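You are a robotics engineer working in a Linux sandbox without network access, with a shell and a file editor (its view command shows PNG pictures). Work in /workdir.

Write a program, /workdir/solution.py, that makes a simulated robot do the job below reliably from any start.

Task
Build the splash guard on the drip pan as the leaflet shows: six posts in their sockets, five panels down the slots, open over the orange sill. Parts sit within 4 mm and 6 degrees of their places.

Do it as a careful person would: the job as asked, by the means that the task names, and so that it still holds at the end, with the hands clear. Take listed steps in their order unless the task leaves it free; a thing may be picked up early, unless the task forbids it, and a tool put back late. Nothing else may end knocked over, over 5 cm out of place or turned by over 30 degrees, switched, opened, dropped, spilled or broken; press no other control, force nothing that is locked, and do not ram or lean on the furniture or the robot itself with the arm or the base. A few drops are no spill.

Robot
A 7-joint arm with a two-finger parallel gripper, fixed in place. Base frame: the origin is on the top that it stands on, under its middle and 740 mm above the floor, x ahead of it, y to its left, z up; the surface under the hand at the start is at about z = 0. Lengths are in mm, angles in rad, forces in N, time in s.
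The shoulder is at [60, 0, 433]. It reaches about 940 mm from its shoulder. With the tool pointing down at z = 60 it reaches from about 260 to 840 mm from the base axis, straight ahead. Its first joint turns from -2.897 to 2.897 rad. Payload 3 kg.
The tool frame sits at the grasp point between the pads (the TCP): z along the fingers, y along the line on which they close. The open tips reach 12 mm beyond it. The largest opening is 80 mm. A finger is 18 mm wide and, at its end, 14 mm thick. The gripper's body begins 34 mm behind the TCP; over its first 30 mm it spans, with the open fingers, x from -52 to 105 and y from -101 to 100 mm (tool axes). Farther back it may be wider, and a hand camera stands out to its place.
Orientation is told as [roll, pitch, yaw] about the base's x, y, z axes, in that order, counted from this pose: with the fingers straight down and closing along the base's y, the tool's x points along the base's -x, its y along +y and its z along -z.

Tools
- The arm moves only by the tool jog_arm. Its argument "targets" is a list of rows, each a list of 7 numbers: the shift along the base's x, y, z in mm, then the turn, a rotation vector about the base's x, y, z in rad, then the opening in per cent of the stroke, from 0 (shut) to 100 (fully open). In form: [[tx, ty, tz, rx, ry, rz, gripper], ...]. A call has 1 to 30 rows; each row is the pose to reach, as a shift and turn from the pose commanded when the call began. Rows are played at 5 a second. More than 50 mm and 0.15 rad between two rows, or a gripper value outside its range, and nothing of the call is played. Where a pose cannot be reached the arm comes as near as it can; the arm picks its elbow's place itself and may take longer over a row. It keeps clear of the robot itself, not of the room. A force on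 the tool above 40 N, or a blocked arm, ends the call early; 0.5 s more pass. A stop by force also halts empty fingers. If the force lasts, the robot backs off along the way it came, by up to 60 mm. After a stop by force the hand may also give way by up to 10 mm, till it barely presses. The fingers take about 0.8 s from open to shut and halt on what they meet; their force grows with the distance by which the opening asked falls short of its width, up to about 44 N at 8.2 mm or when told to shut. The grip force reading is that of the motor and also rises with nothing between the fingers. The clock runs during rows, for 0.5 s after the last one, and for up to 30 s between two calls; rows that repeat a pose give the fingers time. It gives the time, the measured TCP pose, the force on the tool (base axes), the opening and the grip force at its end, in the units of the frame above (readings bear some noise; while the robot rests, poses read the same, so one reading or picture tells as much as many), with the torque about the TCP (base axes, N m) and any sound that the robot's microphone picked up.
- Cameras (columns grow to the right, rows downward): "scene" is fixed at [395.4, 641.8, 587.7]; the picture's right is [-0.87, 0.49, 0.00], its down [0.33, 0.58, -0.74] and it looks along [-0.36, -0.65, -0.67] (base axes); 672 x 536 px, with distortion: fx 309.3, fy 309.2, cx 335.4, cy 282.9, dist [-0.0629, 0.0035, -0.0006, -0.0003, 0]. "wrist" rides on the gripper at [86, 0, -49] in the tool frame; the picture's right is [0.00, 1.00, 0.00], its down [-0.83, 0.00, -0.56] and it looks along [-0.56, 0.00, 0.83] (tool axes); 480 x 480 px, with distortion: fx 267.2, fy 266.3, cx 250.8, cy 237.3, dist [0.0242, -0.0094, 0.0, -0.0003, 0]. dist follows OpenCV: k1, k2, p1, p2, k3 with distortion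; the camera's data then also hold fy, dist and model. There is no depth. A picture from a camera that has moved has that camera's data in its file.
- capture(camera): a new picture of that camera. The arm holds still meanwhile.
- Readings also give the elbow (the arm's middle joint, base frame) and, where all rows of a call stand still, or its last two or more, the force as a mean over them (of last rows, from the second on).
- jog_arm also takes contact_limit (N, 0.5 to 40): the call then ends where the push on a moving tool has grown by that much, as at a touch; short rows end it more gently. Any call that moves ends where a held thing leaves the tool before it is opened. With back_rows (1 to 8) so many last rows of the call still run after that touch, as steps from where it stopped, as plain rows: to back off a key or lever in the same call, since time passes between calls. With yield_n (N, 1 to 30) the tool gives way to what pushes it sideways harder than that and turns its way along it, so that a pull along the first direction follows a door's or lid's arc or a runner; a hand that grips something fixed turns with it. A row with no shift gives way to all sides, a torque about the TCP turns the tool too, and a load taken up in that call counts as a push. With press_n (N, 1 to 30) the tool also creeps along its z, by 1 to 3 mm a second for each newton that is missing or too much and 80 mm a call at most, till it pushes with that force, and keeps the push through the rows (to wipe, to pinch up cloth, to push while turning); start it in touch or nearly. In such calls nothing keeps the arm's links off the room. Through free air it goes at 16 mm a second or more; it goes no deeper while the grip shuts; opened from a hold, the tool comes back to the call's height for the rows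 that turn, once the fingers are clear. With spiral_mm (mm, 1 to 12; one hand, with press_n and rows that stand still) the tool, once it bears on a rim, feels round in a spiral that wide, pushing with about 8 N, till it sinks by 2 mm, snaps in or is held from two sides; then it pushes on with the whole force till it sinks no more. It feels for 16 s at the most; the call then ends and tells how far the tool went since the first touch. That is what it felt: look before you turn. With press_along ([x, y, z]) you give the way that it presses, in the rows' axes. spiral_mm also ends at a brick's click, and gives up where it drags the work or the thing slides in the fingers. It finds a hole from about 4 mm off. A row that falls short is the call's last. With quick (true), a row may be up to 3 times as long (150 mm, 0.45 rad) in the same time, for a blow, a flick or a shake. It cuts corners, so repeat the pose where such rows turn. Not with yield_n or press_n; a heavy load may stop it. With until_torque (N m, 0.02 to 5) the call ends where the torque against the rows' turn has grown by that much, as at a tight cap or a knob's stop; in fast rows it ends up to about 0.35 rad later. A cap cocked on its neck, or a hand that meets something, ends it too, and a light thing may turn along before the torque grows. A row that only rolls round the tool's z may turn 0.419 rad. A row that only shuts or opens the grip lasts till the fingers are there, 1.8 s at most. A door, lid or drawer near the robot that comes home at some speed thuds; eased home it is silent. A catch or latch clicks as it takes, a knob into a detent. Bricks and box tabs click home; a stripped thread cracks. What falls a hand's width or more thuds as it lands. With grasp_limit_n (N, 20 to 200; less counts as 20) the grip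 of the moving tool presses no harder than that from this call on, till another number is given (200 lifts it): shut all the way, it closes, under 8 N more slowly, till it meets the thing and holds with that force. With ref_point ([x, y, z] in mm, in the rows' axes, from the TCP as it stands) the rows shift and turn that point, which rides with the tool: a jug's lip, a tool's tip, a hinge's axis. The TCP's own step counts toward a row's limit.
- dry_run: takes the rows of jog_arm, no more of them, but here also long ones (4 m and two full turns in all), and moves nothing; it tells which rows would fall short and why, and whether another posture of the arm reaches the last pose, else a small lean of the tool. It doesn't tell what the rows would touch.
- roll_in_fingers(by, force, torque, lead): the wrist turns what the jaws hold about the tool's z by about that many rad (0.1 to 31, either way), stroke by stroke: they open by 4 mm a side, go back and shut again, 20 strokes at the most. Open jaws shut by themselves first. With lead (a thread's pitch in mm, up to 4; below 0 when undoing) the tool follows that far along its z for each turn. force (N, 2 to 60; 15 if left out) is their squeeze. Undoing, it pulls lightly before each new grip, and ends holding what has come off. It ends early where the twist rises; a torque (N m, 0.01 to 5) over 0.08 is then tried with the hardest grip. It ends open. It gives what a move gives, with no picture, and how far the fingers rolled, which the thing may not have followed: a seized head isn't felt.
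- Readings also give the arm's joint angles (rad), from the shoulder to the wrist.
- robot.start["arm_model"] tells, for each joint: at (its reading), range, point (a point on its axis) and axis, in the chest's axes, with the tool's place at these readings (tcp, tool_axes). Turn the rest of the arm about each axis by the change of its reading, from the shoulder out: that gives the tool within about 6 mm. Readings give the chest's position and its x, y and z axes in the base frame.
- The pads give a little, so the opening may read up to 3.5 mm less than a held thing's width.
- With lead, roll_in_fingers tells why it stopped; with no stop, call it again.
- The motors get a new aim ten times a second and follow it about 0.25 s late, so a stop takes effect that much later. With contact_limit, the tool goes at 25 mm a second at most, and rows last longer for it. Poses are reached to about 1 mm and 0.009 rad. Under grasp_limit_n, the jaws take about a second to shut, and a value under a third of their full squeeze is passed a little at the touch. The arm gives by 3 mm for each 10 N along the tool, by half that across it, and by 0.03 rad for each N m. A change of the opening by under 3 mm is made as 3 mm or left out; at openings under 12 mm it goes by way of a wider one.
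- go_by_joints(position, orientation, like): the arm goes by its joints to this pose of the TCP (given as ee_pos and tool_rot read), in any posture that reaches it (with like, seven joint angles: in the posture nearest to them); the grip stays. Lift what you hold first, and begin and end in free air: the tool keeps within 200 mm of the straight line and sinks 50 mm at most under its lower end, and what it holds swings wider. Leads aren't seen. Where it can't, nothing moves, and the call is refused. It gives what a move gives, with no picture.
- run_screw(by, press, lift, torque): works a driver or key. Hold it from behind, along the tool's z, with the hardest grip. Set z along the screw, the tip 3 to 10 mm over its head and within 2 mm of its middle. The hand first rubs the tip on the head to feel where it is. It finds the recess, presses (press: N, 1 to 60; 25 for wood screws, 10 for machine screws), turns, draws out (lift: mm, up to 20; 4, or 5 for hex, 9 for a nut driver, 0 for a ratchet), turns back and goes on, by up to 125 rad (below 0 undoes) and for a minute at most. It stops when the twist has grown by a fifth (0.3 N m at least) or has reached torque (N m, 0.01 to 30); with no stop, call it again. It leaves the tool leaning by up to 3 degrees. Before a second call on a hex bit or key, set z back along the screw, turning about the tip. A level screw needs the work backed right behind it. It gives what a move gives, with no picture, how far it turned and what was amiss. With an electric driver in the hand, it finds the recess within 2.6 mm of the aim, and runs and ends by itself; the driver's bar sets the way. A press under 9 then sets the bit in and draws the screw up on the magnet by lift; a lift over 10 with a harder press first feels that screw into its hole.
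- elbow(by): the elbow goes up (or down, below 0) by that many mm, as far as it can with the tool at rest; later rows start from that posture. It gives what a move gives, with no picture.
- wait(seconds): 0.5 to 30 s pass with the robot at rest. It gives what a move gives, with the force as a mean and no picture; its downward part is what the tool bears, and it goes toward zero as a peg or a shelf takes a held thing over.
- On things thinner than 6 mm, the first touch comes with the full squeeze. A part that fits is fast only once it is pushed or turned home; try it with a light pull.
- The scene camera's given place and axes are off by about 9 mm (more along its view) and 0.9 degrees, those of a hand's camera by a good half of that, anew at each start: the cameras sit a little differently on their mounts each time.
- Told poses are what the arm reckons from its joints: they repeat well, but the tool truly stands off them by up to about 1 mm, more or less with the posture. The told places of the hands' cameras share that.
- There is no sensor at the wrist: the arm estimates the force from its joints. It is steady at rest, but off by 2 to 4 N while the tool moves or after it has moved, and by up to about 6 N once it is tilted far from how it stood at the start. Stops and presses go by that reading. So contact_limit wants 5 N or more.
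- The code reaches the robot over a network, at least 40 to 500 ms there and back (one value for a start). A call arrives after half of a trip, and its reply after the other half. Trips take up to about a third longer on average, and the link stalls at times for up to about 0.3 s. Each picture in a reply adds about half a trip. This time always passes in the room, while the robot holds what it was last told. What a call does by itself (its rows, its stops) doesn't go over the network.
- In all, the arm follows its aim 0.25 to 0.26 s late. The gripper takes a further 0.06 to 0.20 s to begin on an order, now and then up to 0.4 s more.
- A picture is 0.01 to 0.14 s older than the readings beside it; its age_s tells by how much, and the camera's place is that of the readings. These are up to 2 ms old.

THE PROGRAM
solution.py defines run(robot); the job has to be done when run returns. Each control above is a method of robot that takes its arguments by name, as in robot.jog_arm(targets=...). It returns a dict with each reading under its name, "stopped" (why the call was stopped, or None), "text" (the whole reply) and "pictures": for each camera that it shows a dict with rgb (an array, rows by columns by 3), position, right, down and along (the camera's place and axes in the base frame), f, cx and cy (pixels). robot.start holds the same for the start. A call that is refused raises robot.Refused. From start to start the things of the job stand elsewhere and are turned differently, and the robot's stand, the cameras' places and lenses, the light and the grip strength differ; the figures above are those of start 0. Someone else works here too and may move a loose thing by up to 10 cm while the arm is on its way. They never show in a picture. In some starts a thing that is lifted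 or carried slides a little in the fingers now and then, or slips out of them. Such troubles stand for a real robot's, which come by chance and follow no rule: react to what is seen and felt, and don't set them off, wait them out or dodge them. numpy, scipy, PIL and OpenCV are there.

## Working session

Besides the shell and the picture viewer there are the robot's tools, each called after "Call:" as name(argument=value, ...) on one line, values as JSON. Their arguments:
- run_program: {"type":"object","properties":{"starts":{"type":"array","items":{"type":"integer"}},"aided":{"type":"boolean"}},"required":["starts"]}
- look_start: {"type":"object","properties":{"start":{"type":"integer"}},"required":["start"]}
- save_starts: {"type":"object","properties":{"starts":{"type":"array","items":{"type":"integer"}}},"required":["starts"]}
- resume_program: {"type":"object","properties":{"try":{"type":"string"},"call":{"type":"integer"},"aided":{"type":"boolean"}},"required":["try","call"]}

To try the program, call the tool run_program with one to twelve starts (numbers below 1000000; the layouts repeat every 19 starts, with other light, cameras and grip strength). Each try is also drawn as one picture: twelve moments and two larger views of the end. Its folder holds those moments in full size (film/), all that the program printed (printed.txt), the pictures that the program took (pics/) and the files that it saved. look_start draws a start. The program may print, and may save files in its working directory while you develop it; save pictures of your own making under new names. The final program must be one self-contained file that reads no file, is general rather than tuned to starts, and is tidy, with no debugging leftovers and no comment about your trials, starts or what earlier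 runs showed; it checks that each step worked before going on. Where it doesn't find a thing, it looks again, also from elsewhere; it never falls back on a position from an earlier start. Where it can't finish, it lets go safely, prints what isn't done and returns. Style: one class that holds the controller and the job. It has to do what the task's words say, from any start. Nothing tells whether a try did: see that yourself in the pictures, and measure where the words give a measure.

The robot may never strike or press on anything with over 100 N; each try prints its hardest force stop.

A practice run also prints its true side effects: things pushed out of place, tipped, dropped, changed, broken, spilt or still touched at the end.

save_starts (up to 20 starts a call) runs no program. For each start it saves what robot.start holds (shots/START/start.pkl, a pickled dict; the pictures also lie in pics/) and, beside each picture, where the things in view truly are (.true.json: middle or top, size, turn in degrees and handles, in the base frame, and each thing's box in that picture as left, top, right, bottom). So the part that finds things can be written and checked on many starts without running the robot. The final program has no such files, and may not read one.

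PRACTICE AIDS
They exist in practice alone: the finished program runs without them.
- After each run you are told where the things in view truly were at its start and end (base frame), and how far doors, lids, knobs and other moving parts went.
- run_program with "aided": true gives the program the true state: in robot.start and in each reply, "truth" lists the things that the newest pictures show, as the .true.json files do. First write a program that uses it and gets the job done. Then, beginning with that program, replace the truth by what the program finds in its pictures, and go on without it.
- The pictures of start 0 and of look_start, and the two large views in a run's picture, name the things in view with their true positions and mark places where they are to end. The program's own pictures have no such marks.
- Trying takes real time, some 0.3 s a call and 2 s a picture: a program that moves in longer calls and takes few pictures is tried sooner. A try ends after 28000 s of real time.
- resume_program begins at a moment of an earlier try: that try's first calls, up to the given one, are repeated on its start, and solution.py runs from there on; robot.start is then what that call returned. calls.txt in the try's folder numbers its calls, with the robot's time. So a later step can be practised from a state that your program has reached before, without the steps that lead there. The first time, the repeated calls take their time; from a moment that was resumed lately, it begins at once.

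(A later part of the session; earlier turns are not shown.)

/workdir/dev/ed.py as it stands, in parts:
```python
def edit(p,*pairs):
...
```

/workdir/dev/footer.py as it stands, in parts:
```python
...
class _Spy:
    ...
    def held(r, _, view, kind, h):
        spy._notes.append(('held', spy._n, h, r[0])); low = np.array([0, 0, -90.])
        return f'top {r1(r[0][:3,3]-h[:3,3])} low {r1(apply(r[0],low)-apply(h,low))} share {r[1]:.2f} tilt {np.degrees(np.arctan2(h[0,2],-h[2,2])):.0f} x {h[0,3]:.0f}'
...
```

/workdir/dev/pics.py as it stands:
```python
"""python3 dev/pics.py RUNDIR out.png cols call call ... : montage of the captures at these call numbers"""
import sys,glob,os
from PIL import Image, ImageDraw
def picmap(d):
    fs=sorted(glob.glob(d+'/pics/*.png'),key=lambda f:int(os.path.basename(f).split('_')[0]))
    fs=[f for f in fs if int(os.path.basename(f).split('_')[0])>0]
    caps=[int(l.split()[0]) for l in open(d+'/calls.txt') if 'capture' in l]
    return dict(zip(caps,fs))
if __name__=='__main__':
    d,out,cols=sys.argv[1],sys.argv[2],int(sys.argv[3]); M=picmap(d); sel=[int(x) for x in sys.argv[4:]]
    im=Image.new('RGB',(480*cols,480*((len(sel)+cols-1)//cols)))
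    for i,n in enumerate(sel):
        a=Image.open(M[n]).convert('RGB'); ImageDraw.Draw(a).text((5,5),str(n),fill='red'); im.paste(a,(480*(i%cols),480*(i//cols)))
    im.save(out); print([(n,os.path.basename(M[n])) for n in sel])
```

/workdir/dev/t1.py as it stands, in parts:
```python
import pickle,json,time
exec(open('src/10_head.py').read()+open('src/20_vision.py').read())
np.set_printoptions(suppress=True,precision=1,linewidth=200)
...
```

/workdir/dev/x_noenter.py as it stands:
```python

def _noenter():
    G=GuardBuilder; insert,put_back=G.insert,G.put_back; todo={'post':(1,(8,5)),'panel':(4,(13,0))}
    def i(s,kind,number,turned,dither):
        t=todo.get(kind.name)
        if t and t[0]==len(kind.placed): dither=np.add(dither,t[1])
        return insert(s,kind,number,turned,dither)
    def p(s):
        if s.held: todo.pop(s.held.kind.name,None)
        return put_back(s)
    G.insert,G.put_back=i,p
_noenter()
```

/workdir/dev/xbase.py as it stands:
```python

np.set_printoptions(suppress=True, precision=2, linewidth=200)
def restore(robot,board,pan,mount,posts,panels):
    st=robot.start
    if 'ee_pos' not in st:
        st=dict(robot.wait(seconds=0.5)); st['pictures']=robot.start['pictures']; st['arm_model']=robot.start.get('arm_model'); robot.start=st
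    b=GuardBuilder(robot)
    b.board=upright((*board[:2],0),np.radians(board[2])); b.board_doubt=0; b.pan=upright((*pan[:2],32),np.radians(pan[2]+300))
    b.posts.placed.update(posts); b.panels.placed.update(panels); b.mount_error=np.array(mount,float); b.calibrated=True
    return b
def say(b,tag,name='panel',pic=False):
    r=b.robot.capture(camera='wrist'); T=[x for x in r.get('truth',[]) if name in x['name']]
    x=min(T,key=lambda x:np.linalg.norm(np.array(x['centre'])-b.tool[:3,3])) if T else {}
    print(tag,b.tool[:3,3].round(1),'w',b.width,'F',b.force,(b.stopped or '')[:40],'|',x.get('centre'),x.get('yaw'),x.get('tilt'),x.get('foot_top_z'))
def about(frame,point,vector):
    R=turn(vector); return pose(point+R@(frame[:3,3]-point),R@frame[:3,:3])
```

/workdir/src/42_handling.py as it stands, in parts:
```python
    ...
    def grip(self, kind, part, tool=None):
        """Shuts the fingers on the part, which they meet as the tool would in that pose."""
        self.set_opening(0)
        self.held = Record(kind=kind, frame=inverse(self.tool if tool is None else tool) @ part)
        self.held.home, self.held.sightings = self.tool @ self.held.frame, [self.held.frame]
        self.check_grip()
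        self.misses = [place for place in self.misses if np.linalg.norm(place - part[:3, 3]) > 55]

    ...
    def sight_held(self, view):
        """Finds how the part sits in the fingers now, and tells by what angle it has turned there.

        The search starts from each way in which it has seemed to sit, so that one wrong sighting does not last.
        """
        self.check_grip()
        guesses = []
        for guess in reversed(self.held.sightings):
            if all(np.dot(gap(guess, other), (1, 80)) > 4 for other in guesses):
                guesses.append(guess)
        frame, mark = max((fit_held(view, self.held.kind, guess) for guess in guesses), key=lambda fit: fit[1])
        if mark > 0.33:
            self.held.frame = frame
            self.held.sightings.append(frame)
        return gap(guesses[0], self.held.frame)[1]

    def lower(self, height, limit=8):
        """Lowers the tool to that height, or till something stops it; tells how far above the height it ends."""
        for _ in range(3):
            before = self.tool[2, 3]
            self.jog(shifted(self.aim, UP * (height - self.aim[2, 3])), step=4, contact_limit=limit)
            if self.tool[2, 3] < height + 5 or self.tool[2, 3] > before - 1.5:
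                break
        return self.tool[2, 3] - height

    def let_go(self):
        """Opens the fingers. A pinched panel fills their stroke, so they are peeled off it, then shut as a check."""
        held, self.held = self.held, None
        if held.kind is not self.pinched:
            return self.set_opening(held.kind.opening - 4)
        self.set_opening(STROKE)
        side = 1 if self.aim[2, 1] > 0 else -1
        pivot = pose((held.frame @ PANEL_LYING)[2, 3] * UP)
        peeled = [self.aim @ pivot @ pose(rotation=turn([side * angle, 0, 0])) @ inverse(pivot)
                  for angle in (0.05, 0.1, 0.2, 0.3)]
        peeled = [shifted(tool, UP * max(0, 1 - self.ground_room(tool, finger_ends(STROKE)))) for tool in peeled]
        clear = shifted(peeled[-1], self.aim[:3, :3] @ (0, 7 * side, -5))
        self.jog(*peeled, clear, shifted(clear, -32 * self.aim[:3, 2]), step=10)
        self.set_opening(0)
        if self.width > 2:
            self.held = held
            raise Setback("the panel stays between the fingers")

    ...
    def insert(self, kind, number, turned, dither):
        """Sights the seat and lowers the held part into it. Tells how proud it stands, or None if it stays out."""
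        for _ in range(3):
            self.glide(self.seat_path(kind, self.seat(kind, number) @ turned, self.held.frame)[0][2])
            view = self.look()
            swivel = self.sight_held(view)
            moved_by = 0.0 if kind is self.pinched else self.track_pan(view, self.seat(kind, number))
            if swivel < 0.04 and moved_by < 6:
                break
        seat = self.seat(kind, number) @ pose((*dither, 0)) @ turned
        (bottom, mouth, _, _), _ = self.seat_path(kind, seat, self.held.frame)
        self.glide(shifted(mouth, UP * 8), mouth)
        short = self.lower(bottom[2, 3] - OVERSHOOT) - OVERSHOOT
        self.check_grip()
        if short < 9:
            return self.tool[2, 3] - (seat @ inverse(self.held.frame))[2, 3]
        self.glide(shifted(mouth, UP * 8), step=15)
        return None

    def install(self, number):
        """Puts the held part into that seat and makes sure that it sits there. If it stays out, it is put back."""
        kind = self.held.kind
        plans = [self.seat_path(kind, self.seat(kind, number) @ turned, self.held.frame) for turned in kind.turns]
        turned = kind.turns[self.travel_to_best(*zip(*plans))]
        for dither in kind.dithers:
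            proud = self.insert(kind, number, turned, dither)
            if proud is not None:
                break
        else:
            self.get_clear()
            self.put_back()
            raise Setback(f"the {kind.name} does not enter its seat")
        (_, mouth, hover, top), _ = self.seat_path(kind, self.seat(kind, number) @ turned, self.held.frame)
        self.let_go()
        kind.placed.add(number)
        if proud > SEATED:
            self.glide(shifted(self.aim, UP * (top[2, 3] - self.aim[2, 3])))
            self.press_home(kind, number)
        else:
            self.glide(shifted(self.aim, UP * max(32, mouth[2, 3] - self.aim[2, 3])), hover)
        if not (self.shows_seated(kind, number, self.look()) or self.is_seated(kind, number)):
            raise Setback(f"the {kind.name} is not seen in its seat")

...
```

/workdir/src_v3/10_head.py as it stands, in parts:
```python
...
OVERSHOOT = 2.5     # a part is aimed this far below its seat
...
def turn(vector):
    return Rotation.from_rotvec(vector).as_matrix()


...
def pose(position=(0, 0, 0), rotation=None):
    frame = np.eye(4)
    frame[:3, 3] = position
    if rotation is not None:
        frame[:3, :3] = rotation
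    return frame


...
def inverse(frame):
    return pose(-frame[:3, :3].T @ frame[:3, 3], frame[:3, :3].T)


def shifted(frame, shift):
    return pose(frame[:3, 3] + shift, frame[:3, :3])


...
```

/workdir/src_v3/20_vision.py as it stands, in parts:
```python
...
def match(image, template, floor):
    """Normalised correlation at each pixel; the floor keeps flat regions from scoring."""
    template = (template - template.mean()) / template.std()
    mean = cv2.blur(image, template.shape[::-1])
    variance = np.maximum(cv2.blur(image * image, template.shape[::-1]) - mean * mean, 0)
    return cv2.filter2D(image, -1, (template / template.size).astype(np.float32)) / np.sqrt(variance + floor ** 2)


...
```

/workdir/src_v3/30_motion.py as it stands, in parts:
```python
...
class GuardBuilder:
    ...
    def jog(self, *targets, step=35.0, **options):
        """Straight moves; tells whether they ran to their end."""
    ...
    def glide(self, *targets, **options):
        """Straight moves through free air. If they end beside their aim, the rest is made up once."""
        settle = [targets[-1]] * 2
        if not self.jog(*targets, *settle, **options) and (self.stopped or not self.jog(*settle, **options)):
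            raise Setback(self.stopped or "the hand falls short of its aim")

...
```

```bash
cd /workdir && grep -v '^  #' runs/078_start1035/printed.txt | grep -v 'sight_corners\|locate_' | cut -c1-150 | head -150
```

```text
survey_holder@5 [[-238.5, -51.3], [-238.6, 41.3], [-305.1, -51.2], [-305.1, 41.1], [-371.4, -51.0], [-371.4, 41.1]]
find_pan@8 [-23.1, -17.4, 0.0] [0.0, 0.0, -78.4]
mount [-9.428, -3.1418, 5.3972, -0.0064, 0.0052, -0.0005] [484.03 162.49  32.  ] 146.49318674187842
survey_holder@18 [[-240.1, -49.9], [-240.3, 39.9], [-305.0, -49.9], [-305.0, 39.9], [-369.8, -49.8], [-369.8, 39.9]]
fit_held@27 top [-0.1, 0.2, 0.1] low [-0.8, 0.1, 0.1] share 0.54 tilt 0 x 0
fit_held@31 top [-0.1, 0.1, 0.0] low [-0.1, 0.2, 0.0] share 0.58 tilt 0 x -0
insert@33 proud 0.3
install@36 == post 3
fit_held@45 top [-0.4, 0.2, -0.0] low [-0.6, -0.1, -0.0] share 0.59 tilt 0 x 0
fit_held@49 top [0.4, 0.0, -0.1] low [0.2, -0.0, -0.1] share 0.60 tilt 0 x -0
insert@53 OUT
fit_held@55 top [-0.1, -0.0, -0.1] low [-0.1, 0.6, -0.1] share 0.58 tilt 0 x 0
insert@59 OUT
fit_held@61 top [0.2, -0.1, -0.2] low [0.1, 0.2, -0.2] share 0.60 tilt 0 x -0
insert@65 OUT
fit_held@67 top [0.0, -0.0, -0.1] low [-0.0, 0.2, -0.1] share 0.59 tilt 0 x 0
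insert@71 OUT
fit_held@73 top [0.0, 0.0, -0.1] low [0.0, 0.0, -0.1] share 0.59 tilt 0 x 0
insert@77 OUT
set_down@84 w=40.0
put_back@84 done
Setback: the post does not enter its seat.
find_pan@87 [-0.1, -0.3, 0.0] [0.0, 0.0, 0.1]
inspect@87 {3} set()
survey_holder@90 [[-240.6, 40.3], [-305.0, -50.2], [-304.7, 39.8], [-370.1, -49.7], [-369.6, 39.9]]
fit_held@99 top [0.7, 0.2, 0.2] low [0.2, 0.2, 0.2] share 0.52 tilt 0 x 0
fit_held@103 top [-0.1, 0.1, 0.0] low [-0.1, 0.0, 0.0] share 0.61 tilt 0 x 1
insert@105 proud 0.3
install@108 == post 2
fit_held@117 top [0.3, 0.1, -0.1] low [-0.1, 0.1, -0.1] share 0.61 tilt -0 x 0
fit_held@121 top [0.1, 0.1, -0.0] low [0.1, -0.0, -0.0] share 0.62 tilt 0 x 0
insert@123 proud 0.3
install@126 == post 4
fit_held@135 top [-0.4, 0.1, 0.2] low [-0.7, 0.3, 0.1] share 0.62 tilt 12 x 2
fit_held@140 top [0.2, 0.0, -0.1] low [0.1, -0.0, -0.1] share 0.54 tilt 12 x 2
insert@142 proud 0.5
install@145 == post 1
fit_held@155 top [0.1, 0.1, 0.2] low [-0.2, -0.0, 0.1] share 0.59 tilt 12 x 2
fit_held@159 top [0.2, 0.0, -0.1] low [0.2, 0.0, -0.1] share 0.59 tilt 12 x 3
insert@161 proud 0.7
install@164 == post 5
fit_held@173 top [0.3, 0.2, -0.1] low [-0.1, 0.6, -0.3] share 0.65 tilt 22 x 4
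fit_held@177 top [0.2, 0.0, -0.1] low [0.1, 0.2, -0.2] share 0.54 tilt 22 x 5
insert@179 proud 0.9
install@182 == post 0
survey_rack@185 [[301.3, 88.6], [301.2, 40.5], [300.5, -7.6], [300.5, -55.5], [300.5, -103.6]]
fit_held@195 top [-1.0, 0.2, -0.5] low [-0.9, 0.4, -0.5] share 0.50 tilt -0 x 0
fit_held@199 top [-0.1, 0.1, 0.1] low [0.0, -0.0, 0.1] share 0.62 tilt -0 x -1
insert@201 proud 0.1
install@204 == panel 2
fit_held@213 top [-1.3, 0.1, -0.6] low [-1.4, 0.3, -0.6] share 0.60 tilt 0 x -0
fit_held@217 top [-0.2, 0.2, 0.5] low [0.1, 0.1, 0.5] share 0.57 tilt 0 x -1
insert@219 proud -0.2
install@222 == panel 3
fit_held@231 top [-0.7, 0.3, -0.3] low [-0.7, 0.3, -0.3] share 0.60 tilt 0 x -0
fit_held@235 top [0.1, -0.1, -0.1] low [0.1, 0.0, -0.1] share 0.65 tilt 0 x -1
insert@237 proud 0.2
install@240 == panel 1
fit_held@249 top [-1.3, 0.2, -0.5] low [-1.3, 0.3, -0.5] share 0.59 tilt 0 x 0
fit_held@253 top [-0.1, 0.1, 0.2] low [0.0, 0.0, 0.2] share 0.60 tilt 0 x -1
insert@255 proud 0.0
install@258 == panel 4
fit_held@267 top [-1.9, 0.2, -0.2] low [-2.1, 0.4, -0.2] share 0.49 tilt 0 x 12
fit_held@271 top [0.1, -0.0, -0.1] low [0.4, -0.1, -0.1] share 0.63 tilt 0 x 10
insert@276 OUT
fit_held@278 top [12.7, 0.3, 3.6] low [12.0, 0.1, 3.6] share 0.38 tilt -0 x 10
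insert@281 proud 7.9
lower@288 press -1.9
Setback: the panel is not seen in its seat.
find_pan@299 [-8.0, 15.4, 0.0] [0.0, 0.0, 6.5]
inspect@305 {0, 1, 2, 3, 4, 5} {1, 2, 3, 4}
survey_rack@309 []
search_fallen@316 n=3 ([822.8, 399.3, 49.7], [-20.9, 30.3, 21.6]) mark 0.44 truth ([367.0, 117.0, 94.0], 90, 111.0)
search_fallen@316 n=3 ([837.9, 400.4, 41.5], [7.2, -40.0, -121.5]) mark 0.52 truth ([367.0, 117.0, 94.0], 90, 111.0)
search_fallen@316 n=3 ([800.9, 432.9, 30.2], [-43.4, 1.0, -28.2]) mark 0.52 truth ([367.0, 117.0, 94.0], 90, 111.0)
search_fallen@325 n=3 ([224.9, -48.1, 51.3], [-45.0, -20.6, 25.3]) mark 0.54 truth ([367.0, 117.0, 94.0], 90, 111.0)
search_fallen@365 n=3 ([217.7, -71.4, 63.5], [5.5, -48.5, -53.5]) mark 0.53 truth ([367.0, 117.0, 94.0], 90, 111.0)
search_fallen@379 n=3 ([220.2, -19.5, 102.3], [-14.0, 54.9, -177.5]) mark 0.36 truth ([367.0, 117.0, 94.0], 90, 111.0)
search_fallen@387 n=3 ([555.2, 25.0, 50.2], [-86.6, -6.1, 43.9]) mark 0.51 truth ([367.0, 117.0, 94.0], 90, 111.0)
search_fallen@393 n=3 ([592.1, -39.2, 53.3], [41.6, -28.8, 75.1]) mark 0.47 truth ([367.0, 117.0, 94.0], 90, 111.0)
search_fallen@402 n=3 ([634.9, -15.5, 71.9], [-8.0, -67.4, 145.1]) mark 0.53 truth ([367.0, 117.0, 94.0], 90, 111.0)
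search_fallen@408 n=3 ([606.6, 180.7, 75.1], [-50.4, -87.6, -126.5]) mark 0.41 truth ([367.0, 117.0, 94.0], 90, 111.0)
search_fallen@414 n=3 ([556.2, 234.3, 84.5], [88.4, -1.1, 156.4]) mark 0.45 truth ([367.0, 117.0, 94.0], 90, 111.0)
search_fallen@420 n=3 ([512.7, 222.1, 80.0], [43.3, 56.1, 135.8]) mark 0.41 truth ([367.0, 117.0, 94.0], 90, 111.0)
search_fallen@429 n=3 ([653.1, -5.4, 43.8], [-63.2, -1.3, -134.9]) mark 0.51 truth ([367.0, 117.0, 94.0], 90, 111.0)
search_fallen@435 n=3 ([642.2, -17.4, 64.5], [-65.4, -37.7, -149.8]) mark 0.52 truth ([367.0, 117.0, 94.0], 90, 111.0)
search_fallen@441 n=3 ([683.1, 23.3, 54.1], [81.1, 11.4, 41.6]) mark 0.45 truth ([367.0, 117.0, 94.0], 90, 111.0)
search_fallen@447 n=3 ([544.8, -105.7, 55.8], [75.0, 4.2, 43.6]) mark 0.50 truth ([367.0, 117.0, 94.0], 90, 111.0)
search_fallen@453 n=3 ([599.4, -49.5, 75.4], [29.3, -76.9, 105.3]) mark 0.46 truth ([367.0, 117.0, 94.0], 90, 111.0)
search_fallen@459 n=3 ([612.0, -45.2, 73.1], [69.6, -23.4, 54.1]) mark 0.51 truth ([367.0, 117.0, 94.0], 90, 111.0)
search_fallen@466 n=3 ([270.7, -221.6, 10.2], [-3.4, -2.4, 135.1]) mark 0.33 truth ([367.0, 117.0, 94.0], 90, 111.0)
Setback: a panel is not to be found.
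find_pan@470 [1.0, 0.8, 0.0] [0.0, 0.0, -0.2]
inspect@470 {0, 1, 2, 3, 4, 5} {1, 2, 3, 4}
survey_rack@474 []
search_fallen@481 n=3 ([679.7, 30.6, 38.8], [51.5, -0.5, 44.2]) mark 0.51 truth ([367.0, 117.0, 94.0], 90, 111.0)
search_fallen@487 n=3 ([714.5, 63.6, 55.2], [71.9, -17.6, 49.8]) mark 0.55 truth ([367.0, 117.0, 94.0], 90, 111.0)
search_fallen@493 n=3 ([771.2, 96.2, 39.0], [-70.1, -3.6, -124.5]) mark 0.40 truth ([367.0, 117.0, 94.0], 90, 111.0)
search_fallen@502 n=3 ([215.4, -72.7, 62.8], [7.8, -47.8, -56.3]) mark 0.54 truth ([367.0, 117.0, 94.0], 90, 111.0)
search_fallen@508 n=3 ([206.3, -66.0, 50.0], [8.9, -47.6, -58.1]) mark 0.52 truth ([367.0, 117.0, 94.0], 90, 111.0)
search_fallen@525 n=3 ([212.4, -60.4, 50.7], [-43.7, -22.5, 22.0]) mark 0.53 truth ([367.0, 117.0, 94.0], 90, 111.0)
search_fallen@532 n=3 ([622.4, 147.4, 48.4], [-84.0, -5.0, 100.6]) mark 0.58 truth ([367.0, 117.0, 94.0], 90, 111.0)
search_fallen@538 n=3 ([704.9, 98.9, 62.3], [3.4, 43.8, -38.7]) mark 0.50 truth ([367.0, 117.0, 94.0], 90, 111.0)
search_fallen@544 n=3 ([667.1, 39.4, 77.5], [58.9, 5.3, 42.0]) mark 0.51 truth ([367.0, 117.0, 94.0], 90, 111.0)
search_fallen@550 n=3 ([413.7, 230.0, 68.2], [-54.1, -55.1, -11.1]) mark 0.38 truth ([367.0, 117.0, 94.0], 90, 111.0)
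search_fallen@559 n=3 ([762.9, 126.6, 57.7], [-62.0, -29.9, -147.7]) mark 0.47 truth ([367.0, 117.0, 94.0], 90, 111.0)
search_fallen@565 n=3 ([694.6, 62.3, 71.4], [17.2, 66.5, -25.0]) mark 0.46 truth ([367.0, 117.0, 94.0], 90, 111.0)
search_fallen@571 n=3 ([669.9, 20.9, 59.8], [-60.9, -24.6, -149.0]) mark 0.51 truth ([367.0, 117.0, 94.0], 90, 111.0)
search_fallen@577 n=3 ([509.5, -157.5, 46.3], [-68.0, -9.0, -146.9]) mark 0.51 truth ([367.0, 117.0, 94.0], 90, 111.0)
search_fallen@583 n=3 ([567.3, -95.9, 43.2], [-65.8, 10.5, -130.1]) mark 0.50 truth ([367.0, 117.0, 94.0], 90, 111.0)
search_fallen@589 n=3 ([617.0, -37.5, 53.9], [-61.2, -13.3, -141.4]) mark 0.41 truth ([367.0, 117.0, 94.0], 90, 111.0)
search_fallen@596 n=3 ([349.0, -180.0, 20.0], [-8.7, 3.9, -42.0]) mark 0.29 truth ([367.0, 117.0, 94.0], 90, 111.0)
Setback: a panel is not to be found.
find_pan@600 [-0.3, 0.1, 0.0] [0.0, 0.0, 0.0]
inspect@600 {0, 1, 2, 3, 4, 5} {1, 2, 3, 4}
survey_rack@604 []
search_fallen@611 n=3 ([814.4, 383.6, 33.2], [44.6, 2.2, 132.2]) mark 0.52 truth ([367.0, 117.0, 94.0], 90, 111.0)
search_fallen@611 n=3 ([859.9, 340.1, 31.3], [44.2, -4.8, 141.0]) mark 0.52 truth ([367.0, 117.0, 94.0], 90, 111.0)
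search_fallen@611 n=3 ([822.9, 341.4, 56.1], [-38.4, -24.2, -72.4]) mark 0.51 truth ([367.0, 117.0, 94.0], 90, 111.0)
search_fallen@620 n=3 ([217.6, -54.4, 49.8], [45.6, 19.9, -154.2]) mark 0.54 truth ([367.0, 117.0, 94.0], 90, 111.0)
search_fallen@656 n=3 ([226.1, -61.0, 61.7], [-45.5, -20.1, 26.2]) mark 0.54 truth ([367.0, 117.0, 94.0], 90, 111.0)
search_fallen@666 n=3 ([185.2, -82.9, 64.6], [-22.5, -50.4, 36.0]) mark 0.46 truth ([367.0, 117.0, 94.0], 90, 111.0)
search_fallen@673 n=3 ([454.6, 38.1, 78.0], [77.4, 8.2, 155.2]) mark 0.52 truth ([367.0, 117.0, 94.0], 90, 111.0)
search_fallen@679 n=3 ([422.0, 106.3, 80.0], [10.1, 55.1, -179.1]) mark 0.41 truth ([367.0, 117.0, 94.0], 90, 111.0)
search_fallen@686 n=3 ([424.1, 193.5, 61.7], [-35.2, 44.1, 96.9]) mark 0.47 truth ([367.0, 117.0, 94.0], 90, 111.0)
search_fallen@693 n=3 ([560.3, 241.8, 70.9], [78.0, -10.2, 144.7]) mark 0.47 truth ([367.0, 117.0, 94.0], 90, 111.0)
search_fallen@699 n=3 ([603.0, 186.2, 73.6], [80.7, 28.4, 99.8]) mark 0.47 truth ([367.0, 117.0, 94.0], 90, 111.0)
search_fallen@705 n=3 ([568.9, 195.2, 109.3], [59.4, 41.3, 145.2]) mark 0.31 truth ([367.0, 117.0, 94.0], 90, 111.0)
search_fallen@714 n=3 ([651.3, 6.1, 59.2], [6.7, -62.7, 127.7]) mark 0.51 truth ([367.0, 117.0, 94.0], 90, 111.0)
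search_fallen@720 n=3 ([651.5, 0.1, 77.8], [-68.3, -21.9, -144.6]) mark 0.49 truth ([367.0, 117.0, 94.0], 90, 111.0)
search_fallen@726 n=3 ([706.7, 55.4, 62.3], [23.3, 62.1, -19.1]) mark 0.48 truth ([367.0, 117.0, 94.0], 90, 111.0)
search_fallen@732 n=3 ([484.1, -152.4, 58.2], [63.2, 14.2, 38.7]) mark 0.49 truth ([367.0, 117.0, 94.0], 90, 111.0)
search_fallen@738 n=3 ([541.7, -113.2, 51.0], [-65.4, 16.6, -125.1]) mark 0.35 truth ([367.0, 117.0, 94.0], 90, 111.0)
search_fallen@745 n=3 ([348.4, -179.3, 20.2], [-7.9, 3.4, -41.2]) mark 0.30 truth ([367.0, 117.0, 94.0], 90, 111.0)
Setback: a panel is not to be found.
find_pan@749 [0.3, -0.1, 0.0] [0.0, 0.0, 0.1]
inspect@749 {0, 1, 2, 3, 4, 5} {1, 2, 3, 4}
survey_rack@753 []
search_fallen@760 n=3 ([694.6, 273.4, 29.3], [5.0, -1.7, -45.5]) mark 0.33 truth ([367.0, 117.0, 94.0], 90, 111.0)
search_fallen@769 n=3 ([216.9, -67.6, 60.1], [48.1, 8.1, -142.8]) mark 0.51 truth ([367.0, 117.0, 94.0], 90, 111.0)
search_fallen@777 n=3 ([200.8, -69.4, 48.6], [-44.7, -22.3, 23.5]) mark 0.52 truth ([367.0, 117.0, 94.0], 90, 111.0)
search_fallen@798 n=3 ([214.1, -57.3, 49.7], [-45.3, -19.8, 26.2]) mark 0.53 truth ([367.0, 117.0, 94.0], 90, 111.0)
search_fallen@805 n=3 ([621.6, 149.7, 43.0], [-42.3, -7.8, 98.4]) mark 0.49 truth ([367.0, 117.0, 94.0], 90, 111.0)
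search_fallen@811 n=3 ([599.7, 183.6, 65.2], [-88.8, 12.2, 86.5]) mark 0.41 truth ([367.0, 117.0, 94.0], 90, 111.0)
search_fallen@817 n=3 ([597.8, 251.2, 65.4], [-5.1, 54.3, 47.6]) mark 0.48 truth ([367.0, 117.0, 94.0], 90, 111.0)
search_fallen@823 n=3 ([509.5, 212.0, 41.9], [-44.9, -5.9, -26.2]) mark 0.27 truth ([367.0, 117.0, 94.0], 90, 111.0)
search_fallen@832 n=3 ([694.7, 275.2, 25.2], [-7.6, -0.0, 133.3]) mark 0.30 truth ([367.0, 117.0, 94.0], 90, 111.0)
search_fallen@838 n=3 ([544.0, -175.0, 81.1], [-25.8, 51.4, 132.9]) mark 0.33 truth ([367.0, 117.0, 94.0], 90, 111.0)
search_fallen@845 n=3 ([474.6, -256.0, 52.8], [-0.7, -39.2, -137.3]) mark 0.50 truth ([367.0, 117.0, 94.0], 90, 111.0)
search_fallen@855 n=3 ([460.1, -241.5, 70.4], [-17.3, 68.5, 118.8]) mark 0.25 truth ([367.0, 117.0, 94.0], 90, 111.0)
```

```bash
cd /workdir && grep '^  #2\(7[2-9]\|8[0-9]\) ' runs/078_start1035/printed.txt | sed 's/ q=\[[^]]*\]//' | cut -c1-190; echo; grep -v '^  #' runs/078_start20/printed.txt | grep -v 'sight_corners\|locate_' | cut -c1-130 | awk '/== panel/{n++} n>=4' | head -48; echo; for f in runs/0[2-7]*/printed.txt; do awk -v f=$f '/^survey_rack/{p=1} p&&/^insert.*OUT/{o++} p&&/^insert.*proud/{k++} END{if(o)print f,o,k}' $f; done; cat runs/0[2-7]*/printed.txt | grep -c '== panel'; python3 dev/pics.py runs/078_start1035 m.png 3 271 278 291
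```

```text
  #272 jog t=395.6 p=[368.1, 167.5, 195.0] F=[0.3, -0.4, 1.1] w=2.9 
  #273 jog t=397.5 p=[368.3, 167.6, 178.9] F=[-0.4, 1.5, -0.5] w=2.9 stopped in row 6: the force on the tool changed by as much a
  #274 jog t=398.9 p=[368.5, 167.9, 173.7] F=[1.4, 1.4, -0.4] w=2.9 stopped in row 4: the force on the tool changed by as much a
  #275 jog t=400.2 p=[368.8, 167.0, 168.6] F=[0.2, 0.2, 1.6] w=2.9 stopped in row 3: the force on the tool changed by as much a
  #276 jog t=401.8 p=[366.9, 168.5, 202.8] F=[0.0, 0.6, -1.2] w=2.9 
  #277 jog t=403.9 p=[408.1, 180.0, 210.9] F=[-0.9, -0.6, 0.2] w=2.9 
  #278 capture {'camera': 'wrist'}
  #279 jog t=406.4 p=[367.6, 181.7, 199.1] F=[-0.7, 0.4, -0.5] w=2.9 
  #280 jog t=411.7 p=[368.3, 182.5, 114.2] F=[0.5, 2.9, 2.1] w=2.9 stopped in row 24: the force on the tool changed by as much 
  #281 jog t=412.9 p=[368.6, 182.3, 114.0] F=[-0.6, 2.8, 2.7] w=2.9 stopped in row 2: the force on the tool changed by as much a
  #282 jog t=414.1 p=[368.2, 181.8, 114.4] F=[0.0, 3.3, 3.7] w=22.1 
  #283 jog t=415.9 p=[367.5, 181.5, 223.8] F=[-0.2, -0.5, -1.3] w=22.1 
  #284 jog t=417.1 p=[367.5, 181.6, 223.8] F=[0.0, -0.6, -1.3] w=0.0 
  #285 go_ t=418.4 p=[367.7, 170.6, 231.9] F=[-0.2, 0.7, -3.0] w=0.0 dq=0.03 
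  #286 dry_run every row is in reach
  #287 jog t=419.7 p=[367.9, 170.9, 207.3] F=[-0.3, 0.5, 0.9] w=0.0 
  #288 jog t=424.7 p=[368.2, 170.7, 120.4] F=[0.6, 3.1, 4.1] w=0.0 
  #289 jog t=426.7 p=[367.1, 170.5, 232.4] F=[-0.6, 0.8, -1.0] w=0.0 

install@270 == panel 2
fit_held@280 top [0.5, -0.1, 1.0] low [0.6, 0.1, 1.0] share 0.58 tilt 0 x 0
fit_held@285 top [0.4, 0.2, -1.2] low [-0.1, 0.0, -1.2] share 0.55 tilt -0 x 0
insert@290 OUT
fit_held@292 top [-2.0, 0.2, 1.3] low [0.2, -0.0, 1.3] share 0.21 tilt 0 x 1
insert@297 OUT
fit_held@299 top [-0.8, 0.4, 1.3] low [-1.5, 0.4, 1.3] share 0.19 tilt 0 x 1
insert@304 OUT
fit_held@306 top [-3.2, 0.5, 1.1] low [-3.0, 0.7, 1.1] share 0.22 tilt 0 x 1
Setback: the pan is not where it was.
find_pan@309 [-18.8, 10.5, 0.0] [0.0, 0.0, 8.0]
inspect@325 {0, 1, 2, 3, 4, 5} {0, 2, 3, 4}
fit_held@329 top [-0.3, -0.1, 0.2] low [-1.2, 0.1, 0.2] share 0.14 tilt 0 x 1
insert@333 OUT
fit_held@335 top [0.0, -0.1, 1.1] low [-0.8, -0.1, 1.1] share 0.14 tilt 0 x 1
Setback: the pan is not where it was.
find_pan@338 [-12.6, 8.3, 0.0] [0.0, 0.0, 5.6]
inspect@350 {0, 1, 2, 3, 4, 5} {0, 2, 3, 4}
fit_held@354 top [-0.0, -0.0, 0.3] low [1.3, -0.1, 0.3] share 0.15 tilt 0 x 1
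insert@358 OUT
fit_held@360 top [0.2, -0.1, 0.5] low [-1.0, -0.1, 0.5] share 0.13 tilt 0 x 1
Setback: the pan is not where it was.
find_pan@363 [-10.9, 7.3, 0.0] [0.0, 0.0, 4.5]
inspect@384 {0, 1, 2, 3, 4, 5} {0, 2, 3, 4}
fit_held@388 top [-1.3, 0.1, 0.0] low [-1.5, -0.2, 0.0] share 0.16 tilt 0 x 1
insert@392 OUT
fit_held@394 top [0.1, 0.0, 0.8] low [-0.5, 0.0, 0.8] share 0.17 tilt 0 x 1
Setback: the pan is not where it was.
find_pan@397 [-10.1, 7.5, 0.0] [0.0, 0.0, 4.6]
inspect@417 {0, 1, 2, 3, 4, 5} {0, 2, 3, 4}
fit_held@421 top [0.2, 0.2, -0.2] low [-0.6, 0.2, -0.2] share 0.16 tilt 0 x 1
Setback: the pan is not where it was.
find_pan@424 [-0.2, 0.6, 0.0] [0.0, 0.0, 0.0]
inspect@460 {0, 1, 2, 3, 4, 5} {0, 2, 3, 4}
fit_held@465 top [0.2, -0.1, -0.5] low [-0.5, -0.1, -0.6] share 0.14 tilt 0 x 1
insert@469 OUT
fit_held@471 top [-0.1, -0.2, 0.6] low [-0.2, -0.1, 0.6] share 0.15 tilt 0 x 1
insert@475 OUT
fit_held@477 top [0.1, 0.2, -0.3] low [0.2, -0.0, -0.3] share 0.14 tilt 0 x 1
insert@481 OUT
fit_held@483 top [-0.2, 0.1, -0.3] low [1.4, -0.0, -0.3] share 0.13 tilt 0 x 1
insert@487 OUT
fit_held@489 top [-0.0, 0.1, -0.6] low [1.0, 0.1, -0.6] share 0.15 tilt 0 x 1
insert@493 OUT
fit_held@495 top [0.1, -0.0, -0.1] low [-0.4, 0.1, -0.2] share 0.15 tilt 0 x 1
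insert@499 OUT
fit_held@501 top [-0.3, -0.0, 0.7] low [-1.9, -0.1, 0.7] share 0.15 tilt 0 x 1
insert@505 OUT

runs/020_start32/printed.txt 5 5
runs/034_start21/printed.txt 16 
runs/058_start127/printed.txt 2 2
runs/070_start1024/printed.txt 8 1
runs/078_start1035/printed.txt 1 5
runs/078_start20/printed.txt 53 4
252Traceback (most recent call last):
  File "/workdir/dev/pics.py", line 13, in <module>
    a=Image.open(M[n]).convert('RGB'); ImageDraw.Draw(a).text((5,5),str(n),fill='red'); im.paste(a,(480*(i%cols),480*(i//cols)))
                 ~^^^
KeyError: 291
```

```bash
cd /workdir; grep '^  #2\(8[6-9]\|9[0-7]\) ' runs/078_start20/printed.txt | sed 's/ q=\[[^]]*\]//' | cut -c1-110; cat > dev/t_entry.py <<'EOF'
import re,glob,collections
C=collections.Counter(); early=[]
for f in sorted(glob.glob('/workdir/runs/0[2-7]*/printed.txt')):
    if '/078' in f: continue
    L=open(f).read().split('\n')
    for i,l in enumerate(L):
        if l.startswith('insert@') and 'proud' in l:
            j=i-1; J=[]
            while ' capture ' not in L[j]:
                m=re.match(r'  #(\d+) jog .*p=(\[.*?\]) F=(\[.*?\]) w=([\d.]+)',L[j])
                if m: J.insert(0,(int(m[1]),eval(m[2])[2],float(m[4]),'stopped' in L[j]))
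                j-=1
            kind='post' if 15<J[0][2]<40 else 'panel' if J[0][2]<15 else 'pinched'
            C[kind,len(J)-1]+=1
            if len(J)>2: early.append((f.split('/')[-2],kind,J[0][0],[round(J[0][1]-x[1]) for x in J[1:]]))
print(C); print(early)
EOF
python3 dev/t_entry.py
```

```text
  #286 jog t=431.8 p=[448.4, -183.0, 195.0] F=[-2.0, -0.8, -0.8] w=3.1 
  #287 jog t=433.6 p=[448.8, -182.7, 181.0] F=[-0.1, -1.7, -2.0] w=3.1 stopped in row 6: the force on the tool
  #288 jog t=435.3 p=[449.1, -182.7, 175.4] F=[-0.1, -0.4, -2.1] w=3.1 stopped in row 4: the force on the tool
  #289 jog t=436.6 p=[448.4, -182.8, 172.3] F=[-1.1, -1.0, -1.1] w=3.1 stopped in row 3: the force on the tool
  #290 jog t=438.2 p=[447.8, -181.8, 202.3] F=[-0.3, -0.9, -1.3] w=3.1 
  #291 jog t=439.7 p=[489.7, -187.5, 209.7] F=[-1.2, -1.1, -1.2] w=3.1 
  #292 capture {'camera': 'wrist'}
  #293 jog t=442.3 p=[448.0, -181.9, 194.5] F=[-0.8, -0.6, -1.5] w=3.1 
  #294 jog t=444.8 p=[449.2, -182.3, 168.8] F=[-1.3, -0.7, -0.3] w=3.1 stopped in row 9: the force on the tool
  #295 jog t=446.1 p=[449.3, -181.7, 166.1] F=[-1.4, -0.9, -1.9] w=3.1 stopped in row 4: the force on the tool
  #296 jog t=447.4 p=[448.7, -181.8, 163.8] F=[-1.0, -1.2, -0.9] w=3.1 stopped in row 3: the force on the tool
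  #297 jog t=449.1 p=[448.0, -182.0, 202.8] F=[-1.2, -1.4, -1.1] w=3.1 
Counter({('post', 1): 325, ('panel', 1): 228, ('pinched', 1): 20, ('post', 2): 16, ('panel', 2): 5, ('panel', 3): 1})
[('020_start31', 'post', 68, [10, 23]), ('020_start32', 'post', 28, [11, 24]), ('020_start71', 'post', 67, [11, 24]), ('027_start34', 'post', 28, [10, 23]), ('027_start34', 'post', 94, [10, 23]), ('027_start35', 'panel', 231, [81, 84, 84]), ('027_start36', 'post', 66, [11, 24]), ('035_start33', 'post', 27, [9, 23]), ('035_start33', 'post', 143, [10, 23]), ('051_start101', 'panel', 165, [89, 89]), ('051_start102', 'panel', 187, [86, 86]), ('051_start102', 'panel', 326, [89, 89]), ('053_start111', 'post', 125, [10, 23]), ('054_start111', 'post', 54, [17, 23]), ('055_start118', 'post', 68, [10, 23]), ('056_start127', 'post', 31, [11, 24]), ('056_start129', 'post', 30, [10, 23]), ('056_start129', 'panel', 168, [88, 88]), ('056_start131', 'post', 52, [10, 24]), ('056_start131', 'post', 90, [11, 23]), ('056_start133', 'post', 82, [11, 24]), ('058_start127', 'panel', 53, [53, 54])]
```

```bash
cd /workdir && python3 - <<'EOF'
import sys; sys.path.insert(0,'dev')
from ed import edit
edit('src/42_handling.py',
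('''        self.held = Record(kind=kind, frame=inverse(self.tool if tool is None else tool) @ part)
        self.held.home, self.held.sightings = self.tool @ self.held.frame, [self.held.frame]
''','''        frame = inverse(self.tool if tool is None else tool) @ part
        self.held = Record(kind=kind, frame=frame, home=self.tool @ frame, guesses=[frame], dithers=iter(kind.dithers))
'''),
('''        The search starts from each way in which it has seemed to sit, so that one wrong sighting does not last.
''','''        The search also starts from the earlier guesses, so that one wrong sighting does not last.
'''),
('''        guesses = []
        for guess in reversed(self.held.sightings):
''','''        guesses = [self.held.frame]
        for guess in reversed(self.held.guesses):
'''),
('self.held.sightings.append(frame)','self.held.guesses.append(frame)'),
(('    def lower(self','    def let_go'),'''    def lower(self, height, limit=8, insist_within=np.inf):
        """Lowers the tool to that height, or till something stops it; tells how far above the height it ends."""
        for _ in range(3):
            before = self.tool[2, 3] - height
            self.jog(shifted(self.aim, UP * (height - self.aim[2, 3])), step=4, contact_limit=limit)
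            if not 5 < self.tool[2, 3] - height < min(before - 1.5, insist_within):
                break
        return self.tool[2, 3] - height

'''),
('self.lower(bottom[2, 3] - OVERSHOOT) - OVERSHOOT','self.lower(bottom[2, 3] - OVERSHOOT, insist_within=50) - OVERSHOOT'),
('''        self.glide(shifted(mouth, UP * 8), step=15)
        return None
''','''        if kind is self.panels:     # one end has landed on a post, which swivels the panel between the pads
            self.held.guesses += [pose(rotation=turn([0, angle, 0])) @ self.held.frame for angle in SWIVELS]
        self.glide(shifted(mouth, UP * 15), step=15)
        return None
'''),
('for dither in kind.dithers:','for dither in self.held.dithers:'))
edit('src/10_head.py',('''
UP = np''','''SWIVELS = (-0.36, -0.24, -0.12, 0.12, 0.24, 0.36)

UP = np'''))
EOF
python3 dev/wrap.py; sed -n 50,62p src/10_head.py; python3 dev/mk.py 78 1035 258 extra=dev/x_noenter.py
```

```text
                        for axis in range(3) for a in (0, 1) for b in (0, 1) for share in np.linspace(0, 1, 13)])
CAMERA_AT = np.array([86.0, 0.0, -49.0])
STROKE = 80.0
FINGER_TIP = 10.3
FINGER_END = 12.0
GIVE = 0.3                              # how far the arm yields to a newton
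MAST_AT = np.array([-234.0, 165.0])     # the camera mast on the robot's stand, in the base frame

OVERSHOOT = 2.5     # a part is aimed this far below its seat
SEATED = 2.5        # and counts as home if it stands no prouder than this
PATIENCE = 12       # steps in a row that may pass without a further part in place
SHOVE = 19.0        # how far a leaning panel is pushed along, to free a corner of the one behind it
PINCH_ROLL = 0.122  # the hand's roll while one finger pushes a lying panel and the other rides over it
DROPS=[]
STOP=99
RESUME=((529.0, 83.0, -135.0),(485.0, 162.0, -154.0),[-9.428, -3.1418, 5.3972, -0.0064, 0.0052, -0.0005],[3, 2, 4, 1, 5, 0],[2, 3, 1, 4])
```

Call:
resume_program(try="078_start1035", call=258, aided=true)

```text
start 1035: the program ran to its end; ended at 646 s after 167 calls; force stops 0; side effects: none; picture: runs/079_start1035/film.png
truly, at the start (base frame, mm): hexagonal drip pan middle [484.0, 162.0, 27.0], turned -154.0 degrees; slotted corner post middle [755.0, 380.0, 60.0], turned -135.0 degrees; slotted corner post middle [709.0, 334.0, 60.0], turned -110.0 degrees; slotted corner post middle [663.0, 288.0, 60.0], turned -85.0 degrees; slotted corner post middle [819.0, 317.0, 60.0], turned -60.0 degrees; slotted corner post middle [773.0, 271.0, 60.0], turned -35.0 degrees; slotted corner post middle [727.0, 225.0, 60.0], turned -10.0 degrees; guard panel middle [246.0, -58.0, 48.0], turned -135.0 degrees; guard panel middle [280.0, -92.0, 48.0], turned -135.0 degrees; guard panel middle [314.0, -126.0, 48.0], turned -135.0 degrees; guard panel middle [348.0, -160.0, 48.0], turned -135.0 degrees; guard panel middle [382.0, -194.0, 48.0], turned -135.0 degrees; splash guard leaflet middle [718.0, -106.0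, 133.0], turned -135.0 degrees; splash guard kit board middle [529.0, 83.0, 14.0], turned -135.0 degrees
truly, at the end (base frame, mm): hexagonal drip pan middle [485.0, 162.0, 27.0], turned -154.0 degrees; slotted corner post middle [493.0, 297.0, 66.0], turned -154.0 degrees; slotted corner post middle [606.0, 222.0, 66.0], turned -94.0 degrees; slotted corner post middle [597.0, 88.0, 66.0], turned -154.0 degrees; slotted corner post middle [372.0, 237.0, 66.0], turned 146.0 degrees; slotted corner post middle [364.0, 103.0, 66.0], turned -154.0 degrees; slotted corner post middle [476.0, 28.0, 66.0], turned -94.0 degrees; guard panel middle [368.0, 170.0, 72.0], turned 86.0 degrees; guard panel middle [550.0, 260.0, 72.0], turned -34.0 degrees; guard panel middle [421.0, 64.0, 72.0], turned -34.0 degrees; guard panel middle [602.0, 155.0, 72.0], turned -94.0 degrees; guard panel middle [537.0, 58.0, 72.0], turned -154.0 degrees; splash guard kit board middle [529.0, 83.0, 14.0], turned -135.0 degrees; splash guard leaflet middle [718.0, -106.0, 133.0], turned -135.0 degrees
```

```bash
cd /workdir && cat > dev/sh.py <<'EOF'
"""brief log: only the best fit_held per picture"""
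import sys,re
best=None;n=0
for l in open(sys.argv[1]+'/printed.txt'):
    if l.startswith('  #') or re.match('sight_corners|locate_|search_fallen',l) or not l.strip(): continue
    if l.startswith('fit_held'):
        k=l.split()[0]; m=float(l.split('share')[1].split()[0])
        if best and best[0]!=k: print(best[2],f'({n})'); best=None
        if not best: n=0
        n+=1
        if not best or m>best[1]: best=(k,m,l.strip())
        continue
    if best: print(best[2],f'({n})'); best=None
    print(l.strip()[:130])
EOF
python3 dev/sh.py runs/079_start1035; python3 dev/mk.py 78 20 270 extra=dev/x_noenter.py
```

```text
find_pan@3 [0.8, -2.1, 0.0] [0.0, 0.0, 0.5]
inspect@3 {0, 1, 2, 3, 4, 5} {1, 2, 3, 4}
survey_rack@5 [[301.3, -100.9]]
fit_held@16 top [-2.1, -0.0, -0.4] low [-1.9, -0.1, -0.4] share 0.48 tilt -0 x 12 (1)
fit_held@20 top [-0.1, 0.1, 0.3] low [0.1, -0.0, 0.3] share 0.64 tilt -0 x 10 (1)
Traceback (most recent call last):
File "solution.py", line 2108, in new
t = say(r, before, *a, **k)
TypeError: _trace.<locals>.<lambda>() got an unexpected keyword argument 'insist_within'
insert@23 OUT
fit_held@25 top [-1.7, -0.0, -2.0] low [12.4, 0.1, -3.2] share 0.62 tilt -0 x 10 (7)
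fit_held@27 top [-0.3, -0.2, -1.4] low [2.9, -0.1, -1.9] share 0.46 tilt -7 x 9 (8)
Traceback (most recent call last):
File "solution.py", line 2108, in new
t = say(r, before, *a, **k)
TypeError: _trace.<locals>.<lambda>() got an unexpected keyword argument 'insist_within'
insert@30 OUT
fit_held@32 top [-0.3, 0.0, -0.4] low [-0.3, -0.1, -0.4] share 0.56 tilt -23 x 5 (14)
fit_held@34 top [-0.1, 0.1, 0.1] low [-0.1, 0.1, 0.1] share 0.61 tilt -23 x 5 (14)
Setback: the pan is not where it was.
find_pan@38 [-0.7, -1.1, 0.0] [0.0, 0.0, 0.0]
inspect@46 {0, 1, 2, 3, 4, 5} {1, 2, 3, 4}
fit_held@51 top [-0.1, 0.0, 0.2] low [0.0, -0.0, 0.1] share 0.60 tilt -23 x 5 (14)
Setback: the pan is not where it was.
find_pan@54 [0.2, -0.6, 0.0] [0.0, 0.0, -0.0]
inspect@62 {0, 1, 2, 3, 4, 5} {1, 2, 3, 4}
fit_held@67 top [0.8, 0.3, 0.7] low [-8.7, -0.0, 5.4] share 0.60 tilt -30 x 4 (14)
Setback: the pan is not where it was.
find_pan@70 [-0.3, 0.2, 0.0] [0.0, 0.0, -0.1]
inspect@78 {0, 1, 2, 3, 4, 5} {1, 2, 3, 4}
fit_held@83 top [-0.1, -0.0, 0.1] low [0.1, -0.0, 0.0] share 0.60 tilt -23 x 4 (14)
Setback: the pan is not where it was.
find_pan@86 [0.3, -0.2, 0.0] [0.0, 0.0, 0.2]
inspect@94 {0, 1, 2, 3, 4, 5} {1, 2, 3, 4}
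fit_held@99 top [-0.2, 0.0, 0.1] low [-0.1, -0.0, 0.1] share 0.62 tilt -23 x 4 (14)
Setback: the pan is not where it was.
find_pan@102 [0.1, 0.1, 0.0] [0.0, 0.0, -0.1]
inspect@110 {0, 1, 2, 3, 4, 5} {1, 2, 3, 4}
fit_held@115 top [-0.1, -0.0, 0.0] low [-0.1, -0.0, 0.0] share 0.62 tilt -23 x 4 (14)
Setback: the pan is not where it was.
find_pan@118 [-0.2, 0.0, 0.0] [0.0, 0.0, -0.1]
inspect@126 {0, 1, 2, 3, 4, 5} {1, 2, 3, 4}
set_down@137 w=22.1
put_back@137 done
Setback: the panel does not enter its seat.
find_pan@140 [-0.1, -0.3, 0.0] [0.0, 0.0, 0.2]
inspect@140 {0, 1, 2, 3, 4, 5} {1, 2, 3, 4}
survey_rack@143 [[303.0, -100.6]]
fit_held@154 top [-1.9, -0.3, -1.0] low [-3.0, -0.3, -1.0] share 0.65 tilt -0 x 34 (1)
fit_held@158 top [-0.7, 0.1, 0.5] low [0.1, 0.1, 0.5] share 0.62 tilt 1 x 32 (1)
Traceback (most recent call last):
File "solution.py", line 2108, in new
t = say(r, before, *a, **k)
TypeError: _trace.<locals>.<lambda>() got an unexpected keyword argument 'insist_within'
insert@160 proud 0.9
install@163 == panel 0
find_pan@165 [-0.8, -1.1, 0.0] [0.0, 0.0, 0.0]
inspect@165 {0, 1, 2, 3, 4, 5} {0, 1, 2, 3, 4}
The splash guard is built.
cpu 77
DROPS=[]
STOP=99
RESUME=((333.0, -315.0, -180.0),(335.0, -214.0, -20.0),[6.9391, 5.9005, 10.5062, -0.0103, -0.0032, -0.0029],[0, 5, 1, 4, 2, 3],[0, 4, 3, 2])
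```

Call:
resume_program(try="078_start20", call=270, aided=true)

```text
start 20: the program ran to its end; ended at 663 s after 111 calls; force stops 0; side effects: none; picture: runs/080_start20/film.png
truly, at the start (base frame, mm): hexagonal drip pan middle [335.0, -214.0, 27.0], turned -20.0 degrees; slotted corner post middle [703.0, -265.0, 60.0], turned 180.0 degrees; slotted corner post middle [638.0, -265.0, 60.0], turned -155.0 degrees; slotted corner post middle [573.0, -265.0, 60.0], turned -130.0 degrees; slotted corner post middle [703.0, -355.0, 60.0], turned -105.0 degrees; slotted corner post middle [638.0, -355.0, 60.0], turned -80.0 degrees; slotted corner post middle [573.0, -355.0, 60.0], turned -55.0 degrees; guard panel middle [33.0, -215.0, 48.0], turned 180.0 degrees; guard panel middle [33.0, -263.0, 48.0], turned 180.0 degrees; guard panel middle [33.0, -311.0, 48.0], turned 180.0 degrees; guard panel middle [33.0, -359.0, 48.0], turned 180.0 degrees; guard panel middle [33.0, -407.0, 48.0], turned 180.0 degrees; splash guard leaflet middle [333.0, -583.0, 133.0], turned 180.0 degrees; splash guard kit board middle [333.0, -315.0, 14.0], turned 180.0 degrees
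truly, at the end (base frame, mm): hexagonal drip pan middle [336.0, -214.0, 27.0], turned -20.0 degrees; slotted corner post middle [439.0, -127.0, 66.0], turned 160.0 degrees; slotted corner post middle [463.0, -260.0, 66.0], turned -139.0 degrees; slotted corner post middle [359.0, -347.0, 66.0], turned 160.0 degrees; slotted corner post middle [312.0, -81.0, 66.0], turned 100.0 degrees; slotted corner post middle [209.0, -169.0, 66.0], turned 160.0 degrees; slotted corner post middle [232.0, -301.0, 66.0], turned -140.0 degrees; guard panel middle [451.0, -195.0, 72.0], turned 100.0 degrees; guard panel middle [374.0, -104.0, 72.0], turned -20.0 degrees; guard panel middle [259.0, -126.0, 72.0], turned -140.0 degrees; guard panel middle [221.0, -235.0, 72.0], turned 100.0 degrees; guard panel middle [411.0, -304.0, 72.0], turned -140.0 degrees; splash guard kit board middle [333.0, -315.0, 14.0], turned -180.0 degrees; splash guard leaflet middle [333.0, -583.0, 133.0], turned 180.0 degrees
```

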